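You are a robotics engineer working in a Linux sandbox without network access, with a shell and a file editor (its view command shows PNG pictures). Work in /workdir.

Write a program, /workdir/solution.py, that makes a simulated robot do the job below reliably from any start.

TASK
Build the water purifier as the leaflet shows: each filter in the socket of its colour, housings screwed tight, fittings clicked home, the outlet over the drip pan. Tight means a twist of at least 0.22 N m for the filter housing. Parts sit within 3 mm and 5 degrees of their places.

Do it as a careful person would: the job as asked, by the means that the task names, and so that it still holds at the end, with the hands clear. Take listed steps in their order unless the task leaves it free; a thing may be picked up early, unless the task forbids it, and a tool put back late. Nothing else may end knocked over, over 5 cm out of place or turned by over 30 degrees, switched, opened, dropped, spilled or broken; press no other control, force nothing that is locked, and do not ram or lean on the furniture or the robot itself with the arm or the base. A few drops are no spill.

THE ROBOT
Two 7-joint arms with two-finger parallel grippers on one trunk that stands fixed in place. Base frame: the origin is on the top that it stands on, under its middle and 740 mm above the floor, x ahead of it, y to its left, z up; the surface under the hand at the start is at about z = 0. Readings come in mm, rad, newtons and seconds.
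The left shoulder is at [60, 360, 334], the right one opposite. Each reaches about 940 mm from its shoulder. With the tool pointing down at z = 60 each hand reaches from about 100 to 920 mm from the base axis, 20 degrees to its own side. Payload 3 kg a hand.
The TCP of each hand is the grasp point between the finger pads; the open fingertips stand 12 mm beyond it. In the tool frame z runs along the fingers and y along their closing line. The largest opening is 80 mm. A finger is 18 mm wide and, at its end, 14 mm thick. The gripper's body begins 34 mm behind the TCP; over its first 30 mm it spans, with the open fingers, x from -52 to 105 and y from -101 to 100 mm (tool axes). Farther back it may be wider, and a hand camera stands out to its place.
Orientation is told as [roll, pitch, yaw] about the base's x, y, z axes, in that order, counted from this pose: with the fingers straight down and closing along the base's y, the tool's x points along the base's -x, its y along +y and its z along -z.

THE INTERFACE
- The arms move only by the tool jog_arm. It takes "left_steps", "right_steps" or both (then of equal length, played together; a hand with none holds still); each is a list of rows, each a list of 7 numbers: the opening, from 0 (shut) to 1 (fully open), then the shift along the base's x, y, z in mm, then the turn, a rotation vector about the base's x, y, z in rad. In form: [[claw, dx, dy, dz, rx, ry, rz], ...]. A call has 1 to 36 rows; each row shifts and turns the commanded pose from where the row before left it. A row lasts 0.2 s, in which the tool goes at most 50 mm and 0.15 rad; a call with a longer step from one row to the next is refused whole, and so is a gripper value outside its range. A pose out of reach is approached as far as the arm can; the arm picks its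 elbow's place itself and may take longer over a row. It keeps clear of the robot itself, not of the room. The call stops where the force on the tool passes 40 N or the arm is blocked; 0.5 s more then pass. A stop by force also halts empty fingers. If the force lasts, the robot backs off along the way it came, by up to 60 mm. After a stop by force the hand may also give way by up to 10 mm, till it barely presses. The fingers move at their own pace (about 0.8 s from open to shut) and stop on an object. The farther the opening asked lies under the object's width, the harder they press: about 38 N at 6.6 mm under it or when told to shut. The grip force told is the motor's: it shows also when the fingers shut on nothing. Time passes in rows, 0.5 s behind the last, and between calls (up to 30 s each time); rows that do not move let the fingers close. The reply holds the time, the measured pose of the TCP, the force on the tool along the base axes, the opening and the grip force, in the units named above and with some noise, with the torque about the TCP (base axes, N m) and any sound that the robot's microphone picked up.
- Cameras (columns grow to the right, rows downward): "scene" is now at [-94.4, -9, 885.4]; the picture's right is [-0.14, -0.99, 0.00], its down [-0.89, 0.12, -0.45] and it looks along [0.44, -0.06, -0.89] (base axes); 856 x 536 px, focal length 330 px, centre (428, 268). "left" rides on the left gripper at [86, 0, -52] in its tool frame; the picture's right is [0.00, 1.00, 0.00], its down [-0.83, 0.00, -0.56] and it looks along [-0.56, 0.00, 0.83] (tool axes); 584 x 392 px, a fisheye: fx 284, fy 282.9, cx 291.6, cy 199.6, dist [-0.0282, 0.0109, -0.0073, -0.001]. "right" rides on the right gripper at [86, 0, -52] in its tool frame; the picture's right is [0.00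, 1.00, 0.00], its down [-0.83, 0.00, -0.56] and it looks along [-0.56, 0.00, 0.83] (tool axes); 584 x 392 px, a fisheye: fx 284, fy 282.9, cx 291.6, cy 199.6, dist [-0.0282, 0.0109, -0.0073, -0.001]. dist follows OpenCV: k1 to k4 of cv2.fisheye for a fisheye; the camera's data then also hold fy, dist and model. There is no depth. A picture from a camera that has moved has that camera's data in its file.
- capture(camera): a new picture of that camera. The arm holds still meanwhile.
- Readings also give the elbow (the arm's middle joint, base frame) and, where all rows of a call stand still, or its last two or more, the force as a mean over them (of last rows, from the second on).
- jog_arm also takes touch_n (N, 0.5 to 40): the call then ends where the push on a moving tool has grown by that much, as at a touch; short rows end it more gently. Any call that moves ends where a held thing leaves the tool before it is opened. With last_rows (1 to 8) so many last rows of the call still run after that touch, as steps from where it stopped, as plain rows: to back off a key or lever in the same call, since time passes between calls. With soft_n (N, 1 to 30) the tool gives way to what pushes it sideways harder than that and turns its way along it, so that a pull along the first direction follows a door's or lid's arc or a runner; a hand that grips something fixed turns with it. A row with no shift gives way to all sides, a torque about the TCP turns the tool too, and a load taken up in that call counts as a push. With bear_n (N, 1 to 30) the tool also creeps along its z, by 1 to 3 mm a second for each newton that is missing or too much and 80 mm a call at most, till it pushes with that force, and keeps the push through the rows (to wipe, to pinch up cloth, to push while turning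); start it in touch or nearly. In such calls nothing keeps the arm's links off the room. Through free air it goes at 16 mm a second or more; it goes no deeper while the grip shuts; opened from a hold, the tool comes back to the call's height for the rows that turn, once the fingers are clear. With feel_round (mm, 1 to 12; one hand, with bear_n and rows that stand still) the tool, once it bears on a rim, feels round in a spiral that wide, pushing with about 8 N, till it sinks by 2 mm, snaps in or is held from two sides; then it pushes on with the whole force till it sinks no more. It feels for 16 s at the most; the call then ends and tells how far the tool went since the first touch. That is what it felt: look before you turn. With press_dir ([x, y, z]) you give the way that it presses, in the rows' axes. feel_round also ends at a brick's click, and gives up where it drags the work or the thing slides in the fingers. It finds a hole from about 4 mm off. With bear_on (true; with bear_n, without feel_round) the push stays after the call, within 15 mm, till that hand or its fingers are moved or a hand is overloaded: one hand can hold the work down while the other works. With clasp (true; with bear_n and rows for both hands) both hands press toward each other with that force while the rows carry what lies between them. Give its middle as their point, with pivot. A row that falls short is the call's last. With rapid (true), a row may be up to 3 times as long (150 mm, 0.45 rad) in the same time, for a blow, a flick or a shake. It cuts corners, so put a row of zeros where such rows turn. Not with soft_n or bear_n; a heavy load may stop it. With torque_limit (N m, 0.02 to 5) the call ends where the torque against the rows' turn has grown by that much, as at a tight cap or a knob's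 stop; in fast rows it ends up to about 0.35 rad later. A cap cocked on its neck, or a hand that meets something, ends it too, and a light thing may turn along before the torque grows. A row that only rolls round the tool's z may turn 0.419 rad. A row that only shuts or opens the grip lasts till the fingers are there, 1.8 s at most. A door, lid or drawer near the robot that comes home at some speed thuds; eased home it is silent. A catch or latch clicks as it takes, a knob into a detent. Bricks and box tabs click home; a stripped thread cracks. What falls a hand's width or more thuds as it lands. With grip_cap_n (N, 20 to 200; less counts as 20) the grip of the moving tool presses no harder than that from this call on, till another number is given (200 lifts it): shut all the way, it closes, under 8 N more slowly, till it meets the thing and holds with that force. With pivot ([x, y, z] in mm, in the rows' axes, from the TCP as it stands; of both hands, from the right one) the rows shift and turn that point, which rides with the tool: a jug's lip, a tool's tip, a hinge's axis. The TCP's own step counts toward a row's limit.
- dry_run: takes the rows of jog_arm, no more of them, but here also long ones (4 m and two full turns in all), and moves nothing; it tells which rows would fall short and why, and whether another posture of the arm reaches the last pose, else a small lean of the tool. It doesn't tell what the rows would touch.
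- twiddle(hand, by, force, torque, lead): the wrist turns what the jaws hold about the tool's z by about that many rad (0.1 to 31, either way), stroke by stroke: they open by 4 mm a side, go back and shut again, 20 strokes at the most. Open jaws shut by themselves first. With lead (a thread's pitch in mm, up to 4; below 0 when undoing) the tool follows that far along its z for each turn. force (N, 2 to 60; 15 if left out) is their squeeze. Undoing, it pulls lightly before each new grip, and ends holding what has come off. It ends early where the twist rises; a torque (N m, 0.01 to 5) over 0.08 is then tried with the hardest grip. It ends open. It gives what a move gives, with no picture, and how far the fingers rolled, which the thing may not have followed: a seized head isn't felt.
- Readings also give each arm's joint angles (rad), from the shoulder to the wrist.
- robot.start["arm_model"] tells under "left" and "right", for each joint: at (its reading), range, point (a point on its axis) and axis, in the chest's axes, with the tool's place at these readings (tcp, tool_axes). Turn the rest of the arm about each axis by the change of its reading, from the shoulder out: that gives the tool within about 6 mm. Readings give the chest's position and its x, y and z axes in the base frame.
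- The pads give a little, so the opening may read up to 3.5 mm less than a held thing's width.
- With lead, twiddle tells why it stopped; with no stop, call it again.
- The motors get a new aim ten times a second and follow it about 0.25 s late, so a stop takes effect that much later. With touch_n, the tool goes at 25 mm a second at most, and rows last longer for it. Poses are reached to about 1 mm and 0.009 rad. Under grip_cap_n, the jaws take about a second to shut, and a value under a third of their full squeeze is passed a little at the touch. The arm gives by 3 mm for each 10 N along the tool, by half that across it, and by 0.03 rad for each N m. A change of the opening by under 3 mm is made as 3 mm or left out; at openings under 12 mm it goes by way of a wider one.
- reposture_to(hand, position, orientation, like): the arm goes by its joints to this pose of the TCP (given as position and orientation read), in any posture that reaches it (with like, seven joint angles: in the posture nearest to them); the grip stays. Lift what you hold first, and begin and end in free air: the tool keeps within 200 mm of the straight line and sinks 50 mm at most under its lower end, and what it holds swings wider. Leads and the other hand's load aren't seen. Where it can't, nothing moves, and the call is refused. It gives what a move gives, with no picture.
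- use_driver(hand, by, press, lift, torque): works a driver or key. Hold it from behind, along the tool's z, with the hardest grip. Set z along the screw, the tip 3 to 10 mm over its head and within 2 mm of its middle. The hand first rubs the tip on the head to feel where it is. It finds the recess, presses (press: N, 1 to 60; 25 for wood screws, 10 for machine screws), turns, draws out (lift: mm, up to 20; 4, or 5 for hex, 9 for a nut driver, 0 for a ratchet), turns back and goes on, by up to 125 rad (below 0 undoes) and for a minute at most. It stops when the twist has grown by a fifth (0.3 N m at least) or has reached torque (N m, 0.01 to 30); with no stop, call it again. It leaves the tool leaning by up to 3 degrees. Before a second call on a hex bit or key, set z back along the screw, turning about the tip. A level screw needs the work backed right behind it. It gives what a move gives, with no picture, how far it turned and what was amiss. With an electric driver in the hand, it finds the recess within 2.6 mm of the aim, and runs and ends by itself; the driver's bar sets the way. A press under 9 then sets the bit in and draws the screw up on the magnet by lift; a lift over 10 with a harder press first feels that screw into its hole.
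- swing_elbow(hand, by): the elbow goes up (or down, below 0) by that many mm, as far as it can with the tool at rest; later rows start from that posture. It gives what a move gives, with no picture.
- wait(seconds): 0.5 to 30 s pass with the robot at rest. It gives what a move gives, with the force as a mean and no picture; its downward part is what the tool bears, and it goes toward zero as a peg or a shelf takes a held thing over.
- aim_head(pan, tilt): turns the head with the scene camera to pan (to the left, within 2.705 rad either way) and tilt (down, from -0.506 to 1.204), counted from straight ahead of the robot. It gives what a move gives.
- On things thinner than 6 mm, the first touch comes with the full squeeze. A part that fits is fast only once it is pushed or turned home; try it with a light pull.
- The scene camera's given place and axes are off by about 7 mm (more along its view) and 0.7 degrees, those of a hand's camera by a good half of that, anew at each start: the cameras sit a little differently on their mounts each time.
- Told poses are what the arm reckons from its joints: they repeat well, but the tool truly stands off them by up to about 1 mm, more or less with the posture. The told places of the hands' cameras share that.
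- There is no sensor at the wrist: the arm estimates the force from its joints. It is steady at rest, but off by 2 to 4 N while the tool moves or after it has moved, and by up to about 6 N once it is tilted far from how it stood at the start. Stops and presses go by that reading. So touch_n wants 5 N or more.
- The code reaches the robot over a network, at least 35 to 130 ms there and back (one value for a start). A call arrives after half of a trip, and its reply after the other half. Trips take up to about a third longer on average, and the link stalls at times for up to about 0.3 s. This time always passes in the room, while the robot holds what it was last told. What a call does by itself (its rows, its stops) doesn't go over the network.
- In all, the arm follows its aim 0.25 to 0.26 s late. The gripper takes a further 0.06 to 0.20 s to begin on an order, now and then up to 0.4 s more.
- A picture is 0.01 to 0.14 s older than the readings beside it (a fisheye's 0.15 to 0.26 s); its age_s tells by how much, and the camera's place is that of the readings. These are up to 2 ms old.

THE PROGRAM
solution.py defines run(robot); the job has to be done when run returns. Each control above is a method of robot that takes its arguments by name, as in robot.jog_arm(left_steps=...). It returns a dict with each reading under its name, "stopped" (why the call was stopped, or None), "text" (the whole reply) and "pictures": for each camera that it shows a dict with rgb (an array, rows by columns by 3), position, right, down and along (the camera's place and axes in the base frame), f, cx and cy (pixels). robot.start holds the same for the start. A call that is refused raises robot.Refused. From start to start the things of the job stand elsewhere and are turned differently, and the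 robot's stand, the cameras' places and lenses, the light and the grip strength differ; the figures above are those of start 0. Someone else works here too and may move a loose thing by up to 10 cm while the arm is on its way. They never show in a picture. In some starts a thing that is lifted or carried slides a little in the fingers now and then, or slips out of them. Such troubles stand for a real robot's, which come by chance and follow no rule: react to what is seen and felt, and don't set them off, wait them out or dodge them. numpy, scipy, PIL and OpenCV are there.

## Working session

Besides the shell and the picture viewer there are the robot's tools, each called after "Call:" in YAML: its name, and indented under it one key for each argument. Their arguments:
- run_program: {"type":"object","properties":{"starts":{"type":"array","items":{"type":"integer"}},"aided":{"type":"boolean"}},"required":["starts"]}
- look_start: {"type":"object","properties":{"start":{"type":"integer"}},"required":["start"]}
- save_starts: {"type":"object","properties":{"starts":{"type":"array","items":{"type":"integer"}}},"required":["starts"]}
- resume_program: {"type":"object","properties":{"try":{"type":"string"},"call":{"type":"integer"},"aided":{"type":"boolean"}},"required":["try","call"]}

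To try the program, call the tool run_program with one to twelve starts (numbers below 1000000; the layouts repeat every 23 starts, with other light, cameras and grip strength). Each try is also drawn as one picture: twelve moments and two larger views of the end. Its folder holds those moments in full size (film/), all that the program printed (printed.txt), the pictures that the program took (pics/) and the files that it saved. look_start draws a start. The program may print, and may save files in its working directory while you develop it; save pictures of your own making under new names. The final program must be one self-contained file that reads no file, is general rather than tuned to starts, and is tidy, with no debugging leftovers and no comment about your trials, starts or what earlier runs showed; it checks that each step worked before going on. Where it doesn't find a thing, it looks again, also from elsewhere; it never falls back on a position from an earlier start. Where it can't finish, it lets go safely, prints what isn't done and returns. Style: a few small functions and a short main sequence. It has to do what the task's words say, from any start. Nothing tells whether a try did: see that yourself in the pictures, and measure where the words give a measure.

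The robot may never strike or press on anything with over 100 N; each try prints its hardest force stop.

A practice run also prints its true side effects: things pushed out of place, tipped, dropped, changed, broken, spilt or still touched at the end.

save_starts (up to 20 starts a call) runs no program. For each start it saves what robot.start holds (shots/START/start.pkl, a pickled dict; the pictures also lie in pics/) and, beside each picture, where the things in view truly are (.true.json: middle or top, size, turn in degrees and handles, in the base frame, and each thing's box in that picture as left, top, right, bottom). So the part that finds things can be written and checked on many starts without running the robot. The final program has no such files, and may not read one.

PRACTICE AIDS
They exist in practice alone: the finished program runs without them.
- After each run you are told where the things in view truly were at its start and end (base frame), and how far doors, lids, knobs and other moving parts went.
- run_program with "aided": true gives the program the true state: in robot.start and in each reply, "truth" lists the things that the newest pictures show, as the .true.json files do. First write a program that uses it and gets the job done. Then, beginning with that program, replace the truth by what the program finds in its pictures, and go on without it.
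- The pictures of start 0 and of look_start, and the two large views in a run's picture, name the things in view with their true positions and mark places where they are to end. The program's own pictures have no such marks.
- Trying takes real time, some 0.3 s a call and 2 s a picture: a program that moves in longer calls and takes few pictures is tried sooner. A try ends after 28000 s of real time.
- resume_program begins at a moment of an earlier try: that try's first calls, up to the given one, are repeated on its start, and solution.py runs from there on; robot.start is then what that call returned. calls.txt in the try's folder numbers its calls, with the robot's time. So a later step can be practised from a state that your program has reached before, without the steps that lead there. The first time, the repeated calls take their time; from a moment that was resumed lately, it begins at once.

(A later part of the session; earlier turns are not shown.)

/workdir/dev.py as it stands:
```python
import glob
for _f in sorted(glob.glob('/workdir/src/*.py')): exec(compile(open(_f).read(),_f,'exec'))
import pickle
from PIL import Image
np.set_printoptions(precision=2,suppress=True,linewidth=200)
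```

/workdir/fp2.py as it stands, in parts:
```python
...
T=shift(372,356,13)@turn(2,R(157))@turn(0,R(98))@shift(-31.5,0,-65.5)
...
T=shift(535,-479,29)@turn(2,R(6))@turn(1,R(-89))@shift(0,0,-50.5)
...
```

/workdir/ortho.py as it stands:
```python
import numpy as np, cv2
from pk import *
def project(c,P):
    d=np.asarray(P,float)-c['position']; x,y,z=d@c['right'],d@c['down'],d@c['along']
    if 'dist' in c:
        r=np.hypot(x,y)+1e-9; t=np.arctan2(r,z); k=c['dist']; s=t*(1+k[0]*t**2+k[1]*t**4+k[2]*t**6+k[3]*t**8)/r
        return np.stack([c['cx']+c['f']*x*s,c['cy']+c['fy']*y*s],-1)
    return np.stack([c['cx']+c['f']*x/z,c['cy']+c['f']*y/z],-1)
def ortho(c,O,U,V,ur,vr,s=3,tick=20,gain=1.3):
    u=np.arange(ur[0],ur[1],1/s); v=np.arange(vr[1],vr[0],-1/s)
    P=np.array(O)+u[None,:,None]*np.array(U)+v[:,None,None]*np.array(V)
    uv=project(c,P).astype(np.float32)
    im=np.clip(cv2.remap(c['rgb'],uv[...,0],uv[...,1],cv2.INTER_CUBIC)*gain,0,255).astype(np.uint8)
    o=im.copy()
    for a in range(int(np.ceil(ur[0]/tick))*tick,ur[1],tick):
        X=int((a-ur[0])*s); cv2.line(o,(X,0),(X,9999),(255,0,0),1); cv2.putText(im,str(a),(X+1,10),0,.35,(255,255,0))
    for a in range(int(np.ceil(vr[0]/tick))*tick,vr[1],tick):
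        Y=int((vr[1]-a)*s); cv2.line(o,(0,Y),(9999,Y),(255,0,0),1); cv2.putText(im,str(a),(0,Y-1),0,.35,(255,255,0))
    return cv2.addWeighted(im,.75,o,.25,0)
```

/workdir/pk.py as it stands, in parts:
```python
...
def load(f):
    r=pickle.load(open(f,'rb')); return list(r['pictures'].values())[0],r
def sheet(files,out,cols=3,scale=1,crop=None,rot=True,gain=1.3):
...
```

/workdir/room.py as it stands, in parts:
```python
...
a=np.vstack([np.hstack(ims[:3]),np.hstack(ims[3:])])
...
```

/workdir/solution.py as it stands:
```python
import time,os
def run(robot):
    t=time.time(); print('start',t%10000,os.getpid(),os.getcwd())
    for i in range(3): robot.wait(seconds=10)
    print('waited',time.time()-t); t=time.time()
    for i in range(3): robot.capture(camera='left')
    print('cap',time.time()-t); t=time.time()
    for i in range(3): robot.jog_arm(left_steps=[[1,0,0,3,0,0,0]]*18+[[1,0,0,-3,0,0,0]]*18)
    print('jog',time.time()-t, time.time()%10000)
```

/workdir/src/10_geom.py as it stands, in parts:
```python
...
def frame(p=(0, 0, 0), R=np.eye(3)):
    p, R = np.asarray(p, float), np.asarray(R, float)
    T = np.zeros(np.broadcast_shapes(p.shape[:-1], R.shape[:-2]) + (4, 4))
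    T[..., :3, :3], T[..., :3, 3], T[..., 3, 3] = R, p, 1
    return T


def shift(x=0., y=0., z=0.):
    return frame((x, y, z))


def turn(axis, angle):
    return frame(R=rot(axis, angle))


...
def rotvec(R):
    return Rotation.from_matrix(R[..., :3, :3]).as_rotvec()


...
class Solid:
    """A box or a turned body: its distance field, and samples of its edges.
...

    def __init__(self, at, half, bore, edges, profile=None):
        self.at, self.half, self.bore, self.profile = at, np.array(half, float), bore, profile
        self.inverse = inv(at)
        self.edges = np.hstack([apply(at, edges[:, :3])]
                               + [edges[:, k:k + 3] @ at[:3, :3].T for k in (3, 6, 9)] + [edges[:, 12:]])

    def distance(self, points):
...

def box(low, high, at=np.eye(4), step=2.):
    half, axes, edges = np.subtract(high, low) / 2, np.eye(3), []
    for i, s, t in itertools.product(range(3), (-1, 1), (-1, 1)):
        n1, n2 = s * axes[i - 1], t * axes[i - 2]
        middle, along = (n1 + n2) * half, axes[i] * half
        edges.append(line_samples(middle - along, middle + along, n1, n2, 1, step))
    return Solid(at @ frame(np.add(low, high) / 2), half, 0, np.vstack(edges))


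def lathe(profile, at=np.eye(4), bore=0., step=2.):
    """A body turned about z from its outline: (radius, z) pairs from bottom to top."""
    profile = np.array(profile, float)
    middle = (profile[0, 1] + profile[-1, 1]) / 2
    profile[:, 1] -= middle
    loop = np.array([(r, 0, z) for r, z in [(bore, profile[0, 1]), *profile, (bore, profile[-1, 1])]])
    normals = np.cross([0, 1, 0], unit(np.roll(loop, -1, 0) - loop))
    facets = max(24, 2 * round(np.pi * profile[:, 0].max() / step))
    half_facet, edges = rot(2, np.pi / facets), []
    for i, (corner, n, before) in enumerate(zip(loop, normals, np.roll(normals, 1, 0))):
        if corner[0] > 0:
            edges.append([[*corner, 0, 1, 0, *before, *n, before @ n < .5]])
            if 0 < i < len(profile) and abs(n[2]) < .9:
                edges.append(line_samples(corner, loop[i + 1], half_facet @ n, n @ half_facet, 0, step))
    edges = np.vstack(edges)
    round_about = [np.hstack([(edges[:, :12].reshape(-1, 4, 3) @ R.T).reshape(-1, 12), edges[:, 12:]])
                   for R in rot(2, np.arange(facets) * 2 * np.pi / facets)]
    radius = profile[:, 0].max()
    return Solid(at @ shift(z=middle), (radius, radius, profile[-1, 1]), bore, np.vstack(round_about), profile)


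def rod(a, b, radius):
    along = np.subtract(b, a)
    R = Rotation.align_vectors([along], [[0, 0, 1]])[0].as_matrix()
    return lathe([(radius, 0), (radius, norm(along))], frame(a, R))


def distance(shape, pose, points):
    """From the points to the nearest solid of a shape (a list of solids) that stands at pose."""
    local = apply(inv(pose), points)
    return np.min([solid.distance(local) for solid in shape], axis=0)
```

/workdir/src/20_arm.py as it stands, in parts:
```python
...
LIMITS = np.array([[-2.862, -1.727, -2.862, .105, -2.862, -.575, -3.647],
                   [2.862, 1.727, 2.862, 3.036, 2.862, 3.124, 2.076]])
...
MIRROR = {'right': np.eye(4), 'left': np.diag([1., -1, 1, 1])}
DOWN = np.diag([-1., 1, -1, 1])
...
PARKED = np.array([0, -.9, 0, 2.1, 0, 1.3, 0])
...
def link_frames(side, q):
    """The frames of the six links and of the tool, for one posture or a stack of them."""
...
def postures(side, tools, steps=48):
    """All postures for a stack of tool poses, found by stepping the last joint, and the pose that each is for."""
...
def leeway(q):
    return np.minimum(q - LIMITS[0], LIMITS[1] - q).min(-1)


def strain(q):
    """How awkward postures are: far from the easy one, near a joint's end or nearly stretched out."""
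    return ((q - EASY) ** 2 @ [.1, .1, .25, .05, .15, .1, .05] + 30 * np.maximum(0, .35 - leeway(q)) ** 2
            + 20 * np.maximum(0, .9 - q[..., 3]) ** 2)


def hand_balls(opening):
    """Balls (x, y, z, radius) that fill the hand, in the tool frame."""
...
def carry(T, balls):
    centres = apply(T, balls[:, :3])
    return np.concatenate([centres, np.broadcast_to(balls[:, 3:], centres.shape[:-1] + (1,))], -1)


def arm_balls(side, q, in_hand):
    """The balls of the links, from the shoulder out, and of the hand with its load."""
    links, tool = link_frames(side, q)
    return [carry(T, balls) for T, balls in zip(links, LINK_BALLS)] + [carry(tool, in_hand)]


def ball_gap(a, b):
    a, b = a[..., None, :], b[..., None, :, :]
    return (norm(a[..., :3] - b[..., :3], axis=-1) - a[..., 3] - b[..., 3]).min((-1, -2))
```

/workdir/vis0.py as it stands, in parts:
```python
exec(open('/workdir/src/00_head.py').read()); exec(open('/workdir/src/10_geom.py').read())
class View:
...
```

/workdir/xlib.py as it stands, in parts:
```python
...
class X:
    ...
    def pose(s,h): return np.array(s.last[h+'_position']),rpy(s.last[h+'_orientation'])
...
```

```bash
cd /workdir; cat > t3.py <<'EOF'
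from dev import *
for s in range(0,23):
    st=pickle.load(open(f'shots/{s}/start.pkl','rb'))
    print(s,*[np.round(st[h+'_position']).astype(int) for h in('left','right')],*[np.round(st[h+'_elbow']).astype(int) for h in('left','right')],np.abs(st['left_orientation']).max().round(2),np.abs(st['right_orientation']).max().round(2),st['head pan, tilt'])
print(st['pictures']['left'].keys()); print(st['text'][-600:])
EOF
python t3.py; cat room.py
```

```text
0 [662 124 327] [ 399 -360  307] [225 306 611] [ -62 -358  637] 0.0 0.0 [-0.136, 1.108]
1 [470 344 306] [557 -18 293] [ 16 358 658] [ 181 -282  627] 0.0 0.0 [0.098, 1.079]
2 [621 180 357] [ 572 -382  301] [171 327 639] [ 121 -363  655] 0.0 0.0 [-0.131, 1.131]
3 [556 -60 288] [ 694 -360  288] [206 247 603] [ 231 -358  612] 0.0 0.0 [-0.293, 1.159]
4 [405 543 363] [550 103 356] [-11 319 650] [ 206 -231  596] 0.0 0.0 [0.506, 1.075]
5 [382 552 296] [655   3 292] [ -6 322 652] [ 253 -248  573] 0.0 0.0 [0.426, 1.105]
6 [563 293 307] [ 510 -126  348] [112 352 656] [  94 -338  658] 0.0 0.0 [-0.016, 1.129]
7 [403 472 318] [618  31 294] [-36 326 644] [ 236 -246  584] 0.0 0.0 [0.552, 1.129]
8 [607 186 364] [ 573 -360  241] [156 332 645] [ 148 -360  649] 0.0 0.0 [-0.059, 1.129]
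9 [522 345 336] [ 517 -118  317] [ 60 361 661] [ 111 -330  655] 0.0 0.0 [0.01, 1.119]
10 [517 430 276] [ 617 -130  303] [ 83 363 660] [ 192 -311  629] 0.0 0.0 [0.134, 1.164]
11 [341 420 326] [640  13 303] [-132  372  598] [ 245 -250  580] 0.0 0.0 [0.34, 1.127]
12 [406 536 362] [485  18 348] [-10 311 649] [ 134 -295  645] 0.0 0.0 [0.37, 1.115]
13 [331 497 314] [558  48 355] [-122  364  605] [ 192 -258  615] 0.0 0.0 [0.515, 1.096]
14 [584 376 359] [ 569 -151  327] [114 362 656] [ 140 -327  649] 0.0 0.0 [0.14, 1.101]
15 [436 511 346] [557  55 318] [  5 331 655] [ 199 -251  609] 0.0 0.0 [0.262, 1.1]
16 [677 161 352] [ 548 -304  307] [225 313 612] [  98 -353  658] 0.0 0.0 [-0.155, 1.124]
17 [496 371 280] [ 596 -111  317] [ 55 358 661] [ 176 -310  635] 0.0 0.0 [0.141, 1.091]
18 [566 332 286] [ 526 -149  313] [120 356 655] [ 110 -335  656] 0.0 0.0 [0.094, 1.084]
19 [356 413 306] [484  37 311] [-111  381  612] [ 149 -281  638] 0.0 0.0 [0.442, 1.141]
20 [533 451 342] [552 -80 314] [ 77 363 660] [ 152 -309  643] 0.0 0.0 [0.175, 1.093]
21 [450 514 259] [516  86 295] [ 52 353 660] [ 250 -301  593] 0.0 0.0 [0.426, 1.103]
22 [431 484 268] [669   6 264] [ 18 343 658] [ 267 -240  557] 0.0 0.0 [0.38, 1.133]
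dict_keys(['position', 'right', 'down', 'along', 'f', 'cx', 'cy', 'fy', 'dist', 'model', 'age_s', 'rgb'])
]
left_moment: [0.0, 0.0, 0.0]
left_finger_gap: 80.1
left_finger_force: 0.1
left_joint angles: [-0.346, -0.393, 0.023, 2.658, 0.01, 0.878, -0.33]
left_elbow: [18.1, 343.1, 658.0]
right_position: [668.6, 5.6, 263.8]
right_orientation: [0.0, 0.002, 0.0]
right_force: [0.0, 0.0, 0.0]
right_moment: [0.0, 0.0, 0.0]
right_finger_gap: 80.1
right_finger_force: 0.1
right_joint angles: [0.515, 0.565, 0.033, 1.438, -0.017, 1.14, 0.552]
right_elbow: [266.9, -240.0, 557.1]
chest position: [-0.1, -0.0, 333.8]
chest axes: [[1.0, 0.0004, 0.0], [-0.0004, 1.0, 0.0], [0.0, 0.0, 1.0]]
head pan, tilt: [0.38, 1.133]
from ortho import *
import pickle
ims=[]
for s in(0,2,7,17,21,14):
    c=pickle.load(open(f'shots/{s}/start.pkl','rb'))['pictures']['scene']
    ims.append(ortho(c,[0,0,0],[0,-1,0],[1,0,0],(-1100,1000),(-200,1000),.27,100,1.1))
a=np.vstack([np.hstack(ims[:3]),np.hstack(ims[3:])])
ims=[]
for s in(0,2,17):
    c=pickle.load(open(f'shots/{s}/start.pkl','rb'))['pictures']['scene']
    ims.append(ortho(c,[0,0,-740],[0,-1,0],[1,0,0],(-1100,1000),(-700,500),.27,100,1.1))
Image.fromarray(np.vstack([a,np.hstack(ims)])).save('v/a.png')
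d='runs/007_start0/'
b=[ortho(load(d+'post_a.pkl')[0],[0,0,0],[.5,.86,0],[0,0,1],(-150,150),(-20,480),1.2,50),ortho(load(d+'post_b.pkl')[0],[0,0,0],[-.5,.86,0],[0,0,1],(-150,150),(-20,480),1.2,50),ortho(load(d+'base_l.pkl')[0],[0,0,0],[1,0,0],[0,0,1],(-150,150),(-20,480),1.2,50),ortho(load(d+'shut.pkl')[0],[0,50,0],[1,0,0],[0,0,1],(450,850),(-20,480),1.2,50)]
Image.fromarray(np.hstack(b)).save('v/b.png')
def ray(c,u,v):
    if 'dist' in c:
        p=cv2.fisheye.undistortPoints(np.array([[[u,v]]],float),np.array([[c['f'],0,c['cx']],[0,c['fy'],c['cy']],[0,0,1]]),c['dist'])[0,0]
    else: p=((u-c['cx'])/c['f'],(v-c['cy'])/c['f'])
    d=c['right']*p[0]+c['down']*p[1]+c['along']; return c['position'],d/np.linalg.norm(d)
def tri(R):
    A=sum(np.eye(3)-np.outer(d,d) for o,d in R); return np.linalg.solve(A,sum((np.eye(3)-np.outer(d,d))@o for o,d in R))
sc=pickle.load(open('shots/0/start.pkl','rb'))['pictures']['scene']
L=lambda n:load('runs/004_start0/'+n+'.pkl')[0]
F=lambda u,v:(583-u,391-v)
print('TL',tri([ray(sc,362,109),ray(L('leaf_-50_230'),*F(188,125)),ray(L('leaf_-150_230'),*F(113,516-392)),ray(L('leaf_-250_230'),*F(59,923-784))]))
print('TR',tri([ray(sc,510,95),ray(L('leaf_-50_230'),*F(519,142)),ray(L('leaf_-150_230'),*F(464,522-392)),ray(L('leaf_-250_230'),*F(390,910-784))]))
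print('BL',tri([ray(sc,378,209),ray(L('leaf_-50_50'),*F(1336-1168,240)),ray(L('leaf_-150_50'),*F(1255-1168,626-392))]))
print('BR',tri([ray(sc,503,196),ray(L('leaf_-250_50'),*F(1578-1168,1022-784)),ray(L('leaf_-150_50'),*F(1660-1168,622-392))]))
```

```bash
cd /workdir; cat fp2.py fp3.py; sed -n 1,200p runs/010_start0/solution.py | head -60; grep -v '^ ' runs/010_start0/printed.txt | cut -c1-220 | tail -22
```

```text
from fitp import *
R=np.radians; I=[]
I+=fitshape(glob.glob(d+'jump_*'),jumper,dict(r0=10,h0=12,r1=9.3,h1=27,r2=6,h2=30,rt=5,ht=20,px=20,ri=5),lying(369,-673,10,R(40)),[5,5,1,.03,.03,.1])
T=shift(372,356,13)@turn(2,R(157))@turn(0,R(98))@shift(-31.5,0,-65.5)
I+=fitshape([d+'spout_-1.5_0.85.pkl',d+'spout_1.5_0.85.pkl','runs/007_start0/spout_1.5_0.85.pkl'],spout,dict(rf=20,hf=12,rb=9,hb=20,hc=25,rt=4,H=127,A=80,b=12,b2=8,tip=110),T,[3,3,2,.05,.05,.05])
T=shift(535,-479,29)@turn(2,R(6))@turn(1,R(-89))@shift(0,0,-50.5)
I+=fitshape(glob.glob(d+'hous*'),housing,dict(rt=27,h0=81,rc=29,c=2,H=101),T,[3,3,1,.02,.02,.05],('H',))
I+=fitshape(['runs/004_start0/leaf_-250_50.pkl',d+'hous_1_0.85.pkl'],filt,dict(rf=18,hf=12,r=17,c=1.5,H=96),shift(503,-351),[3,3,0,0,0,0])
I+=fitshape(glob.glob(d+'knob*'),knob,dict(r=16,c=2,H=20),shift(495,-4),[3,3,0,0,0,0])
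I+=fitshape(glob.glob(d+'pan*'),pan,dict(a=35.5,b=27.5,H=18,t=2.5,f=2.5),shift(412,-464)@turn(2,R(74)),[3,3,0,0,0,.05])
I+=fitshape(glob.glob(d+'grid*'),grid,dict(a=31,b=23,H=20,t=3,bt=1.5,bh=4,pitch=8.43),shift(491,84)@turn(2,R(-29)),[3,3,0,0,0,.05])
tile(I,4,'v/a.png')
from fitp import *
from basem import base,P
import pickle
P.update(H=37.5,ch=3.8,ro=23,ri=18.7,tl=36.3,tw=28.3,tt=2.8,th=42.9,gap=14,ih=50.5); S=base(P)
d='runs/009_start0/'
def ring(ro,ri,H): return [lathe([(ro,0),(ro,H)],bore=ri,step=2.07)]
I=fitshape([d+'ga0.pkl'],ring,dict(ro=28.5,ri=24,H=8),shift(162,-126),[3,3,2,0,0,0],('ro',),size=(560,420))
I+=fitshape([d+'gc0.pkl'],ring,dict(ro=28.5,ri=24,H=8),shift(123,-27),[3,3,2,0,0,0],('ro',),size=(560,420))
for n,z in(('ga2',67),('gb2',67),('gc2',67)):
    v=lv(d+n+'.pkl'); Tb=shift(335,-150)@turn(2,-np.pi/2+.004)
    x,_=devfit([v],lambda x:[(S,inv(v.told@MT['right'])@shift(*x[:3])@Tb@turn(2,x[3]))],np.zeros(4),[2,2,2,.01],(4,3,2,2,1.5,1,1)); print(n,x)
tile(I,2,'v/a.png')
from PIL import Image
a=Image.fromarray(np.clip(lv('runs/005_start0/leaf_-150_215.pkl').rgb*2.2,0,255).astype(np.uint8)).crop((120,250,230,350)).rotate(180).resize((462,420),Image.BICUBIC)
o=Image.new('RGB',(1590,421)); o.paste(Image.open('v/a.png'),(0,0)); o.paste(a,(1125,0)); o.save('v/a.png')
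import sys; sys.path.insert(0,'/workdir')
from xlib import *
def run(robot):
    x=X(robot); x.verbose=False
    x.jump('left',[350,450,400],R0)
    h='right'
    def gasket(h,p,yaw,s,tag,off=(0,0)):
        R=Rz(yaw)@R0; p=np.array(p)-R[:2,1]*25.4
        x.jump(h,[*p,200],R); x.go(h,[*p,70],R,claw=.25); x.go(h,[*p,16],R,touch_n=8); x.show(h,'down')
        x.grip(h,0,grip_cap_n=20); x.show(h,f'grip')
        x.rel(h,[0,0,40]); x.show(h,'lift'); x.snap(h,tag+'1'); x.truth('gasket',p,h)
        s0=s; s=np.add(s,off)+(.6,.5-25.4)
        x.rel(h,[0,0,150]); x.jump(h,[*s,200],R0); x.go(h,[*s,88],R0); x.go(h,[*s,86],R0); x.snap(h,tag+'2'); x.truth('gasket',s0,h)
        x.go(h,[*s,73],R0,touch_n=6,step=2); x.show(h,'place'); x.snap(h,tag+'3');x.truth('gasket',s0,h)
        x.grip(h,.2); x.rel(h,[0,0,50]); x.snap(h,tag+'4'); x.truth('gasket',s0,h); x.go(h,[*s,200],claw=1)
    gasket(h,(162,-126),np.pi/2,(387,-285),'ga')
    gasket(h,(123,-27),2.2,(387,-195),'gb',(0,-1.5))
    s=(387.6,-284.5)
    x.jump(h,[503,-351,220],R0); x.go(h,[503,-351,82],R0); x.grip(h,0,grip_cap_n=200); x.show(h,'filter grip'); x.rel(h,[0,0,100]); x.snap(h,'f1')
    x.go(h,[*s,182],R0); x.go(h,[*s,155],R0); x.snap(h,'f2'); x.go(h,[*s,110],R0,touch_n=8,step=5); x.show(h,'touch'); x.truth('mineral',s,h)
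    x.go(h,[*s,105],R0,touch_n=30,step=2); x.show(h,'push'); x.truth('mineral',s,h); x.snap(h,'f3')
    x.rel(h,[0,0,5],touch_n=5,step=1); x.show(h,'pull');x.truth('mineral',s,h)
    x.grip(h,1); x.rel(h,[0,0,100]); x.truth('mineral',s,h)
    # housing, cap toward -x
    a=np.radians(6); u=-np.array([np.cos(a),np.sin(a),0]); c=np.array([535,-479,28.5])+u*20
    R=Rz(a)@Ry(-np.radians(35))@R0
    x.jump(h,c-R[:,2]*150,R); x.go(h,c,R,touch_n=10); x.grip(h,0); x.show(h,'housing grip'); x.rel(h,[0,0,150]); x.snap(h,'h1'); x.truth('housing',c,h)
    R=Rz(np.pi/2)@Ry(np.radians(55))@R0
    R=Ry(np.radians(55))@R0
    R=Rz(-2.0)@R
    x.jump(h,[*s,260],R); x.go(h,[*s,220],R); x.snap(h,'h2'); x.truth('housing',s,h)
    x.go(h,[*s,145],R,touch_n=10); x.show(h,'above'); x.go(h,[*s,110],R,touch_n=8,step=3); x.show(h,'touch'); x.snap(h,'h3'); x.truth('housing',s,h)
    x.grip(h,.9); x.rel(h,-R[:,2]*60); x.rel(h,[0,0,80]); x.snap(h,'h4'); x.truth('housing',s,h)
    x.jump(h,[*s,240],R0); t=x.truth('housing',s,h); z=t['foot_top_z'][1]-10
    x.go(h,[*s,z],R0,touch_n=10); x.show(h,'regrip')
    x.call('twiddle',hand=h,by=25,force=25,torque=.35,lead=3); x.show(h,'twiddle'); x.truth('housing',s,h); x.snap(h,'h5')
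down t 30.5 [143.5, -11.8, 16.5] [-0.002, 0.005, 2.203] F [-1.1, 0.4, -0.4] M [-0.04, -0.01, 0.09] g 19.9 0.0 
grip t 32.6 [143.5, -11.8, 16.4] [-0.002, 0.003, 2.203] F [-1.1, 0.5, -0.3] M [-0.04, 0.0, 0.09] g 4.8 19.7 
lift t 33.4 [143.7, -11.6, 56.3] [-0.002, 0.003, 2.203] F [-0.5, 1.8, -2.3] M [-0.17, -0.09, -0.07] g 4.8 19.6 
STOP stopped in row 7 (right hand): the force on the tool changed by as much as was asked; the 
place t 42.0 [387.2, -221.5, 74.5] [-0.002, 0.0, 0.002] F [-0.9, 1.9, 2.6] M [-0.35, -0.01, 0.08] g 5.0 19.8 
filter grip t 49.9 [502.2, -350.5, 81.8] [0.0, -0.002, -0.003] F [0.7, 1.7, 0.1] M [-0.06, 0.13, -0.02] g 34.2 38.0 
STOP stopped in row 9 (right hand): the force on the tool changed by as much as was asked; the 
touch t 55.8 [386.8, -284.5, 121.7] [-0.002, 0.005, -0.002] F [-0.9, 0.0, 1.7] M [-0.06, 0.01, 0.05] g 34.2 37.8 
STOP stopped in row 7 (right hand): the force on the tool changed by as much as was asked; the 
push t 57.9 [387.7, -284.7, 121.9] [-0.002, -0.003, -0.003] F [1.5, -0.2, 0.3] M [-0.14, -0.1, 0.07] g 34.2 37.9 
STOP stopped in row 5 (right hand): the force on the tool changed by as much as was asked; the 
pull t 60.0 [387.7, -284.5, 125.8] [-0.002, -0.003, -0.003] F [0.3, 1.1, -2.3] M [-0.24, -0.03, -0.04] g 34.2 38.0 
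STOP stopped in row 4 (right hand): the force on the tool changed by as much as was asked; the 
housing grip t 75.0 [511.7, -481.2, 33.1] [0.004, -0.613, 0.101] F [0.1, 0.9, 0.8] M [-0.08, 0.16, -0.02] g 56.2 37.9 
REFUSED [ 388. -284.  260.] it found no way there; nothing moved
STOP stopped in row 2 (right hand): the force on the tool changed by as much as was asked; the 
above t 84.0 [386.8, -285.1, 176.5] [-0.004, 0.958, -2.007] F [-2.2, 1.2, 2.5] M [-0.4, 0.05, -0.19] g 56.0 37.7 
STOP stopped in row 2 (right hand): the force on the tool changed by as much as was asked; the 
touch t 85.0 [387.1, -284.8, 176.9] [-0.004, 0.96, -2.006] F [-1.7, 1.7, 1.1] M [-0.33, 0.03, -0.28] g 56.0 37.3 
STOP stopped in row 5 (right hand): the force on the tool changed by as much as was asked; the 
regrip t 97.3 [387.6, -285.1, 104.5] [0.002, -0.003, -0.002] F [-1.1, 1.0, -1.2] M [-0.14, 0.01, 0.13] g 72.0 0.0 
twiddle t 165.0 [386.2, -284.3, 102.8] [-0.012, -0.002, -1.587] F [0.0, 2.2, -3.2] M [-0.24, 0.17, -0.09] g 52.0 0.0 ['fingers rolled: 17.279', 'strokes: 7']
```

```bash
cd /workdir; cat > src/00_head.py <<'EOF'
import itertools

import cv2
import numpy as np
from numpy.linalg import inv, norm
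from scipy.spatial.distance import cdist
from scipy.spatial.transform import Rotation


class Trouble(Exception):
    """A step did not go as planned."""
EOF
python - <<'EOF'
import re
s=open('/workdir/src/10_geom.py').read()
s=s.replace('''    def __init__(self, at, half, bore, edges, profile=None):
        self.at, self.half, self.bore, self.profile = at, np.array(half, float), bore, profile
''','''    def __init__(self, colour, at, half, bore, edges, profile=None):
        self.colour, self.at, self.half, self.bore, self.profile = colour, at, np.array(half, float), bore, profile
''')
s=s.replace("def box(low, high,","def box(colour, low, high,").replace("return Solid(at @ frame","return Solid(colour, at @ frame")
s=s.replace("def lathe(profile,","def lathe(colour, profile,").replace("return Solid(at @ shift(z=middle), (radius, radius, profile[-1, 1]), bore, np.vstack(round_about), profile)","half = (radius, radius, profile[-1, 1])\n    return Solid(colour, at @ shift(z=middle), half, bore, np.vstack(round_about), profile)")
s=s.replace("def rod(a, b, radius)","def rod(colour, a, b, radius)").replace("return lathe([(radius, 0)","return lathe(colour, [(radius, 0)")
open('/workdir/src/10_geom.py','w').write(s)
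EOF
mkdir -p old; mv vis0.py basem.py fitbase*.py fitp.py fp2.py fp3.py room.py lst.py cal8.pkl mount0r.npy old/
cat >> src/20_arm.py <<'EOF'


def follow(side, q, tools):
    """The postures nearest to q that reach the tool poses, and whether they do."""
    goal = MIRROR[side] @ tools @ MIRROR[side]
    for _ in range(8):
        links, tool = link_frames('right', q)
        axes = np.stack([T[..., :3, 2 - i % 2] for i, T in enumerate(links + [tool])], -2)
        levers = np.stack([(tool - T)[..., :3, 3] for T in links + [tool]], -2)
        J = np.concatenate([np.cross(axes, levers) / 300, axes], -1)
        miss = np.concatenate([(goal - tool)[..., :3, 3] / 300, rotvec(goal @ inv(tool))], -1)
        yielding = J * np.clip(np.minimum(q - LIMITS[0], LIMITS[1] - q) / .4, .02, 1)[..., None] ** 2
        step = yielding @ np.linalg.solve(np.swapaxes(J, -1, -2) @ yielding + 1e-5 * np.eye(6), miss[..., None])
        q = q + step[..., 0] / np.maximum(1, 2 * np.abs(step).max(-2))
    return q, (norm(miss, axis=-1) < 1e-3) & (leeway(q) > .02)
EOF
cat > src/30_kit.py <<'EOF'


# ---------------------------------------------------------------- the kit

WOOD, WHITE, DARK, BLUE, GREEN, BEIGE, CLEAR, STEEL = range(8)
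TOP = 40
RIM = 62
SOCKETS = {'sediment': (-135, BEIGE), 'carbon': (-45, DARK), 'membrane': (45, BLUE), 'mineral': (135, GREEN)}
SEATS = [shift(x, 52, TOP) for x, _ in SOCKETS.values()]
JUMPER_SEATS = [shift(x, -8, TOP) for x in (-90, 0, 90)]
GAUGE_SEAT, KNOB_SEAT, OUTLET_SEAT, PAN_SEAT = (shift(x, y, TOP) for x, y in
                                                ((-140, -58), (-60, -58), (45, -58), (125, -61)))
HALF_TURN = turn(2, [0, np.pi])
ALL_ROUND = turn(2, np.arange(24) * np.pi / 12)
QUARTER = np.pi / 2


def base_shape():
    pegs = [seat @ shift(x) for seat in JUMPER_SEATS for x in (-20, 20)] + [GAUGE_SEAT, KNOB_SEAT, OUTLET_SEAT]
    tray = [((36.3, -31.1, 0), (39.1, 31.1, 5)), ((14, 28.3, 0), (36.3, 31.1, 5)), ((-36.3, 28.3, 0), (-14, 31.1, 5))]
    return ([box(WHITE, (-190, -100, 0), (190, 100, TOP - 2), step=8)]
            + [lathe(colour, [(23, 0), (23, RIM - TOP)], seat, 18.8) for seat, (_, colour) in zip(SEATS, SOCKETS.values())]
            + [lathe(STEEL, [(4.5, 0), (4.5, 8)], peg) for peg in pegs]
            + [box(WHITE, low, high, PAN_SEAT @ T, 4) for low, high in tray for T in HALF_TURN])


def tip_depth(tilt):
    """How far the fingers' lowest corner lies under the TCP of a tilted hand."""
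    return 12 * np.cos(tilt) + 9 * abs(np.sin(tilt))


def grasp(spin, tilt, height, back=0., aside=0.):
    """A tool pose in a part's frame; with a positive tilt the hand leans so that its camera rises."""
    return turn(2, spin) @ shift(back * np.sign(tilt), aside, height) @ turn(1, tilt) @ DOWN


def low_grasps(spin, tips, tilts, asides=(0,)):
    """Grasps from above whose fingertips stay at the given height."""
    return [grasp(spin, t, tips + tip_depth(t), aside=aside) for t in np.radians(tilts) for aside in asides]


def side_grasps(height, axis_height, tilts, spins=(QUARTER, -QUARTER)):
    """Grasps of a part that may lie on its side, drawn back so that the fingertips then clear the table."""
    return [grasp(spin, t, height, max(0, 2 + tip_depth(QUARTER - abs(t)) - axis_height))
            for t in np.radians(tilts) for spin in spins]


class Kind:
    """A sort of part: its shape, its width in the jaws, its turns that look alike, its grasps and its ways to lie."""

    def __init__(self, name, shape, width, alike, grasps, rests=(np.eye(4),), play=14):
        self.name, self.shape, self.width, self.alike, self.rests = name, shape, width, alike, rests
        self.opening = min(80, width + play)
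        hand = hand_balls(self.opening)
        self.grasps = np.array([G for G in grasps if (distance(shape, inv(G), hand[:, :3]) > hand[:, 3] + 1).all()])
        points = np.vstack([solid.edges[:, :3] for solid in shape])
        self.middle = (points.min(0) + points.max(0)) / 2
        points = points[np.unique(np.round(points / 14), axis=0, return_index=True)[1]]
        self.balls = np.c_[points, np.full(len(points), 3.)]


def outlet_shape():
    bends = [(0, 25), (0, 115), (3.5, 123.5), (12, 127), (72, 127), (77.7, 124.7), (80, 119), (80, 110)]
    return ([lathe(WHITE, [(19, 0), (20, 1), (20, 12), (19, 13)]), lathe(WHITE, [(10, 13), (10, 22), (7, 25)])]
            + [rod(STEEL, (x, 0, z), (u, 0, w), 3.8) for (x, z), (u, w) in zip(bends, bends[1:])])


BASE = base_shape()
GASKET = Kind('gasket', [lathe(DARK, [(27.5, 0), (28.5, 1), (28.5, 7), (27.5, 8)], bore=24)], 4.8, ALL_ROUND,
              low_grasps(0, 3.5, (0, -15, 15, 30), (-25.8, 25.8)), play=15)
FILTERS = [Kind(name + ' filter', [lathe(WHITE, [(18, 0), (18, 15)]), lathe(colour, [(17, 15), (17, 94.3), (15.3, 96)])],
                34, ALL_ROUND, [grasp(0, t, 82) for t in np.radians((0, -20, 20, -40, 40, 60))])
           for name, (_, colour) in SOCKETS.items()]
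HOUSING = Kind('housing', [lathe(CLEAR, [(26.6, 0), (26.6, 80)]), lathe(WHITE, [(28.7, 80), (28.7, 98.5), (26.2, 101)])],
               57, ALL_ROUND, [grasp(0, t, 90) for t in np.radians((0, -20, 20, -30, -40, -50, -60, -90, 45, 60, 90))],
               [shift(z=26.6) @ turn(0, QUARTER - .025), np.eye(4)])
JUMPER = Kind('jumper', [lathe(WHITE, [(9.5, 0), (9.5, 11.2), (8.5, 11.5), (8.5, 26.3), (5.3, 30)], shift(x), step=1.7)
                         for x in (-20, 20)] + [rod(BLUE, (-11, 0, 20.4), (11, 0, 20.4), 5)], 57, HALF_TURN,
              [grasp(QUARTER, t, 23) for t in np.radians((0, -12, 12, -24))]
              + side_grasps(21.5, 9.5, (-40, -45, -55, -70, -90, 55, 60, 75, 90), [QUARTER]),
              [shift(z=9.5) @ turn(0, QUARTER + .03), np.eye(4)])
KNOB = Kind('knob', [lathe(BLUE, [(16, 0), (16, 17.5), (13.5, 20)])], 32, ALL_ROUND, low_grasps(0, 5, (0, -20, 20, 35)))
GAUGE = Kind('gauge', [lathe(WHITE, [(11, 0), (11, 14)]), lathe(WHITE, [(20, 14), (20, 26)])], 40, ALL_ROUND,
             low_grasps(0, 10, (0, -20, 20, 35)))
PAN = Kind('drip pan', [box(WHITE, (-35.5, -27.5, 0), (35.5, 27.5, 2.8))]
           + [box(WHITE, low, (35.5, 27.5, 18), T) for low in ((-35.5, 24.7, 0), (32.7, -27.5, 0)) for T in HALF_TURN],
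           71, HALF_TURN, low_grasps(QUARTER, 7, (0, -15, 15, 30)))
GRID = Kind('drip grid', [box(BLUE, (-31, 20, 0), (31, 23, 20), T) for T in HALF_TURN]
            + [box(BLUE, (x - 1.7, -20, 16), (x + 1.7, 20, 20)) for x in np.linspace(-29.3, 29.3, 8)],
            62, HALF_TURN, low_grasps(QUARTER, 13, (0, -15, 15, 30)))
OUTLET = Kind('outlet', outlet_shape(), 7.6, HALF_TURN[:1],
              [G for z in (55, 95) for G in side_grasps(z, 19.8 - .139 * z, (-42, -55, -70, -90, 55, 70, 90))]
              + [grasp(spin, t, 124) for spin in (0, np.pi) for t in np.radians((0, -20, 20))],
              [shift(z=19.8) @ turn(0, 1.71), shift(z=19.8) @ turn(0, -1.71), np.eye(4)], play=20)
KIT = [GASKET] * 4 + FILTERS + [HOUSING] * 4 + [JUMPER] * 3 + [KNOB, GAUGE, PAN, GRID, OUTLET]
EOF
cat > src/40_plan.py <<'EOF'


# ---------------------------------------------------------------- planning

HOVER = 90
SWEEP = np.array([650, 650, 450, 550, 280, 280, 130])


class Thing:
    """A shape at a pose; doubt is the gap, in mm, that an arm keeps from it at the least."""

    def __init__(self, shape, pose, doubt, kind=None):
        self.shape, self.pose, self.doubt, self.kind = shape, pose, doubt, kind
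        self.seat = None

    @property
    def middle(self):
        return self.pose[:3, :3] @ self.kind.middle + self.pose[:3, 3]


class Clutter:
    """Things and balls to keep clear of."""

    def __init__(self, things, balls=()):
        blocks = [(thing.pose @ solid.at, solid.half, solid.profile is not None, 0, thing.doubt)
                  for thing in things for solid in thing.shape]
        blocks += [(frame(ball[:3]), np.zeros(3), False, ball[3], 15) for ball in balls]
        poses, self.half, self.turned, self.radius, self.doubt = map(np.array, zip(*blocks))
        self.inverse, self.centre = inv(poses)[:, :3], poses[:, :3, 3]
        self.reach = norm(self.half, axis=1) + self.radius + 4 * self.doubt

    def room(self, balls):
        """The gap round each ball, counted in doubts, up to four."""
        flat = balls.reshape(-1, 4)
        i, j = np.nonzero(cdist(flat[:, :3], self.centre) - flat[:, 3:] < self.reach)
        p = np.einsum('nij,nj->ni', self.inverse[j], np.c_[flat[i, :3], np.ones(len(i))])
        turned = self.turned[j]
        p[turned, 0], p[turned, 1] = np.hypot(p[turned, 0], p[turned, 1]), 0
        d = np.abs(p) - self.half[j]
        gap = norm(np.maximum(d, 0), axis=1) + np.minimum(d.max(1), 0) - self.radius[j] - flat[i, 3]
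        room = np.full(len(flat), 4.)
        np.minimum.at(room, i, gap / self.doubt[j])
        return room.reshape(balls.shape[:-1])


def arm_room(side, clutter, q, in_hand):
    """The least room that postures leave to the clutter and to the arm itself."""
    balls = arm_balls(side, q, in_hand)
    coarse = balls[6][..., ::2, :] if len(in_hand) > 1 else balls[6]
    shoulder = ball_gap(np.concatenate(balls[4:6] + [coarse], -2), np.concatenate(balls[:2], -2))
    forearm = ball_gap(coarse, np.concatenate(balls[2:4] + [balls[4][..., :3, :]], -2))
    return np.minimum(clutter.room(np.concatenate(balls[1:], -2)).min(-1), np.minimum(shoulder, forearm) / 6)


def rate(side, clutter, tools, hand, hover=HOVER):
    """For each tool pose, the cost and the posture of the best way to come down on it; inf where there is none."""
    costs, best = np.full(len(tools), np.inf), np.zeros((len(tools), 7))
    room = clutter.room(carry(tools, hand))
    k = np.flatnonzero(room.min(1) > 1)
    for lift in (.2, .5, 1):
        room[k] = np.minimum(room[k], clutter.room(carry(shift(z=lift * hover) @ tools[k], hand)))
        k = k[room[k].min(1) > 1]
    q, index = postures(side, tools[k])
    index = k[index]
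    order = np.lexsort((strain(q), index))
    rank = np.arange(len(order)) - np.searchsorted(index[order], index[order])
    order = order[np.isin(rank, (0, 2, 5, 9, 14, 20, 28))]
    if len(order):
        q, index = q[order], index[order]
        above, reached = follow(side, q, shift(z=hover) @ tools[index])
        links = np.minimum(arm_room(side, clutter, q, hand[::9] - (0, 0, 0, 8)), arm_room(side, clutter, above, hand))
        cost = (np.maximum(strain(q), strain(above)) + 2 * ((above - q) ** 2).sum(1) + .3 * (4 - links) ** 2
                + .5 * (4 - np.sort(room[index], 1)[:, :12].mean(1)) ** 2)
        cost[~reached | (links < 1)] = np.inf
        order = np.argsort(-cost)
        costs[index[order]], best[index[order]] = cost[order], q[order]
    return costs, best


def route(side, clutter, start, goal, in_hand):
    """Postures that lead from start to goal with room to spare, found by growing a tree from either end."""
    random = np.random.default_rng()
    for spare in (18, 8, 0):
        balls = in_hand + (0, 0, 0, spare)
        ends = arm_room(side, clutter, np.array([start, goal]), balls)

        def clear(a, b):
            q = np.linspace(a, b, int(norm((b - a) * SWEEP) / 14) + 2)
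            away = norm((q[:, None] - [start, goal]) * SWEEP, axis=-1)
            wanted = np.minimum(2, (ends - .1 + np.maximum(0, away - 25) / 20).min(1))
            return all((arm_room(side, clutter, q[k::4], balls) > wanted[k::4]).all() for k in range(min(4, len(q))))

        if clear(start, goal):
            return [goal]
        trees = [[start]], [[goal]]
        for attempt in range(250):
            near = start + random.random() * (goal - start) + random.normal(0, .25 + attempt / 200, 7)
            via = np.clip(near + random.random() * .4 * (PARKED - near), LIMITS[0] + .1, LIMITS[1] - .1)
            if arm_room(side, clutter, via, balls) < 2:
                continue
            joined = []
            for tree in trees:
                branch = min(tree, key=lambda path: norm((path[-1] - via) * SWEEP))
                if clear(branch[-1], via):
                    tree.append(branch + [via])
                    joined.append(tree[-1])
            if len(joined) == 2:
                path, short = joined[0] + joined[1][-2::-1], [start]
                while len(path) > 1:
                    path = path[next((k for k in range(len(path) - 1, 1, -1) if clear(path[0], path[k])), 1):]
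                    short.append(path[0])
                return short[1:]
    raise Trouble(f'no free way for the {side} arm')
EOF
cat > src/50_robot.py <<'EOF'


# ---------------------------------------------------------------- the robot

class Arm:
    def __init__(self, cell, side):
        self.cell, self.side = cell, side
        self.opening = min(80., float(self.read('finger_gap')))
        self.load = self.held = None

    def read(self, name):
        return np.array(self.cell.reading[f'{self.side}_{name}'], float)

    @property
    def joints(self):
        return self.read('joint angles')

    @property
    def tool(self):
        return frame(self.read('position'), Rotation.from_euler('xyz', self.read('orientation')).as_matrix()) @ DOWN

    def in_hand(self):
        hand = hand_balls(self.read('finger_gap'))
        return np.vstack([hand, carry(self.held, self.load.kind.balls)]) if self.load else hand

    def balls(self):
        return np.vstack(arm_balls(self.side, self.joints, self.in_hand()))

    def clutter(self, *but):
        other = next(arm for arm in self.cell.arms if arm is not self)
        return Clutter([thing for thing in self.cell.things() if thing not in but], other.balls())

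    def play(self, rows, **options):
        """Plays rows of shift and turn; tells why they were stopped, if they were."""
        rows = [[self.opening / 80, *map(float, row)] for row in rows]
        return self.cell.call('jog_arm', **{self.side + '_steps': rows}, **options)['stopped']

    def jog(self, goal, step=20., **options):
        """Goes straight to a tool pose close by."""
        way = np.r_[(goal - self.tool)[:3, 3], rotvec(goal @ inv(self.tool))]
        count = min(36, int(max(norm(way[:3]) / step, norm(way[3:]) / .1)) + 1)
        return self.play([way / count] * count, **options)

    def grip(self, opening, **options):
        self.opening = float(opening)
        self.play([np.zeros(6)], **options)
        return float(self.read('finger_gap'))

    def swing(self, q, depth=0):
        """Goes straight by the joints to a posture, in pieces that the robot accepts."""
        start = self.joints
        path = link_frames(self.side, np.linspace(start, q, 9))[1]
        sag = min(path[0, 2, 3], path[-1, 2, 3]) - path[:, 2, 3].min()
        bulge = norm(path[:, :3, 3] - np.linspace(path[0, :3, 3], path[-1, :3, 3], 9), axis=1).max()
        if sag < 25 and bulge < 100:
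            try:
                stopped = self.cell.call('reposture_to', hand=self.side, position=path[-1, :3, 3].tolist(), like=q.tolist(),
                                         orientation=Rotation.from_matrix((path[-1] @ DOWN)[:3, :3]).as_euler('xyz').tolist())['stopped']
            except self.cell.robot.Refused as why:
                log('refused', depth, why, start, q)
            else:
                if stopped or np.abs(self.joints - q).max() > .25:
                    raise Trouble(f'the {self.side} arm did not get there: {stopped} {self.joints - q}')
                return
        if depth < 4:
            self.swing((start + q) / 2, depth + 1)
            self.swing(q, depth + 1)
        elif self.jog(path[-1], touch_n=15):
            raise Trouble(f'the {self.side} arm is hindered')

    def travel(self, q):
        if np.abs(q - self.joints).max() > .01:
            for via in route(self.side, self.clutter(), self.joints, q, self.in_hand()):
                self.swing(via)

    def reach(self, goal):
        """Goes through free air to a tool pose close by, keeping its posture."""
        q, reached = follow(self.side, self.joints, goal)
        if not reached:
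            raise Trouble(f'out of the {self.side} arm\'s reach')
        self.swing(q)


class Cell:
    """The robot and what is known of the things round it."""

    def __init__(self, robot):
        self.robot, self.reading = robot, robot.start
        self.arms = [Arm(self, side) for side in MIRROR]
        self.fixtures, self.parts, self.base = robot_fixtures(), [], None

    def call(self, name, **arguments):
        self.reading = getattr(self.robot, name)(**arguments)
        return self.reading

    def things(self):
        loads = [arm.load for arm in self.arms]
        return [thing for thing in self.fixtures + [self.base] + self.parts if thing and thing not in loads]


def robot_fixtures():
    """The table top, the arms' feet and the post that bears the head."""
    foot = [lathe(WHITE, [(74, 0), (74, 60)]), lathe(WHITE, [(64, 60), (64, 150)]),
            box(WHITE, (-155, -95, 0), (-20, 95, 100), step=50)]
    post = [lathe(DARK, [(52, 0), (52, 45)]), box(DARK, (-40, -30, 0), (85, 30, 95), step=50),
            rod(DARK, (0, 0, 0), (-95, 0, 900), 30), box(DARK, (-190, -110, 800), (-50, 110, 1000), step=50)]
    table = [box(WOOD, (-1500, -1500, -50), (1500, 1500, 0), step=1000)]
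    return [Thing(table, np.eye(4), 1.5), Thing(post, np.eye(4), 6), *(Thing(foot, shift(60, y), 5) for y in (-360, 360))]
EOF
cat > src/05_dev.py <<'EOF'
def log(*a): print(*a, flush=True)
EOF
python -c "
import time; t=time.time()
from dev import *
print(time.time()-t)
for k in dict.fromkeys(KIT): print(k.name,len(k.grasps),len(k.balls))
"; python -c "
from pk import *
d='/workdir/runs/007_start0/'
sheet([d+f for f in ['post_a.pkl','post_b.pkl','base_l.pkl','g_side.pkl']],'/workdir/v/a.png',2,1.0)"
```

```text
0.7870235443115234
gasket 8 32
sediment filter 6 64
carbon filter 6 64
membrane filter 6 64
mineral filter 6 64
housing 11 128
jumper 13 38
knob 4 16
gauge 4 24
drip pan 4 52
drip grid 4 45
outlet 32 40
```

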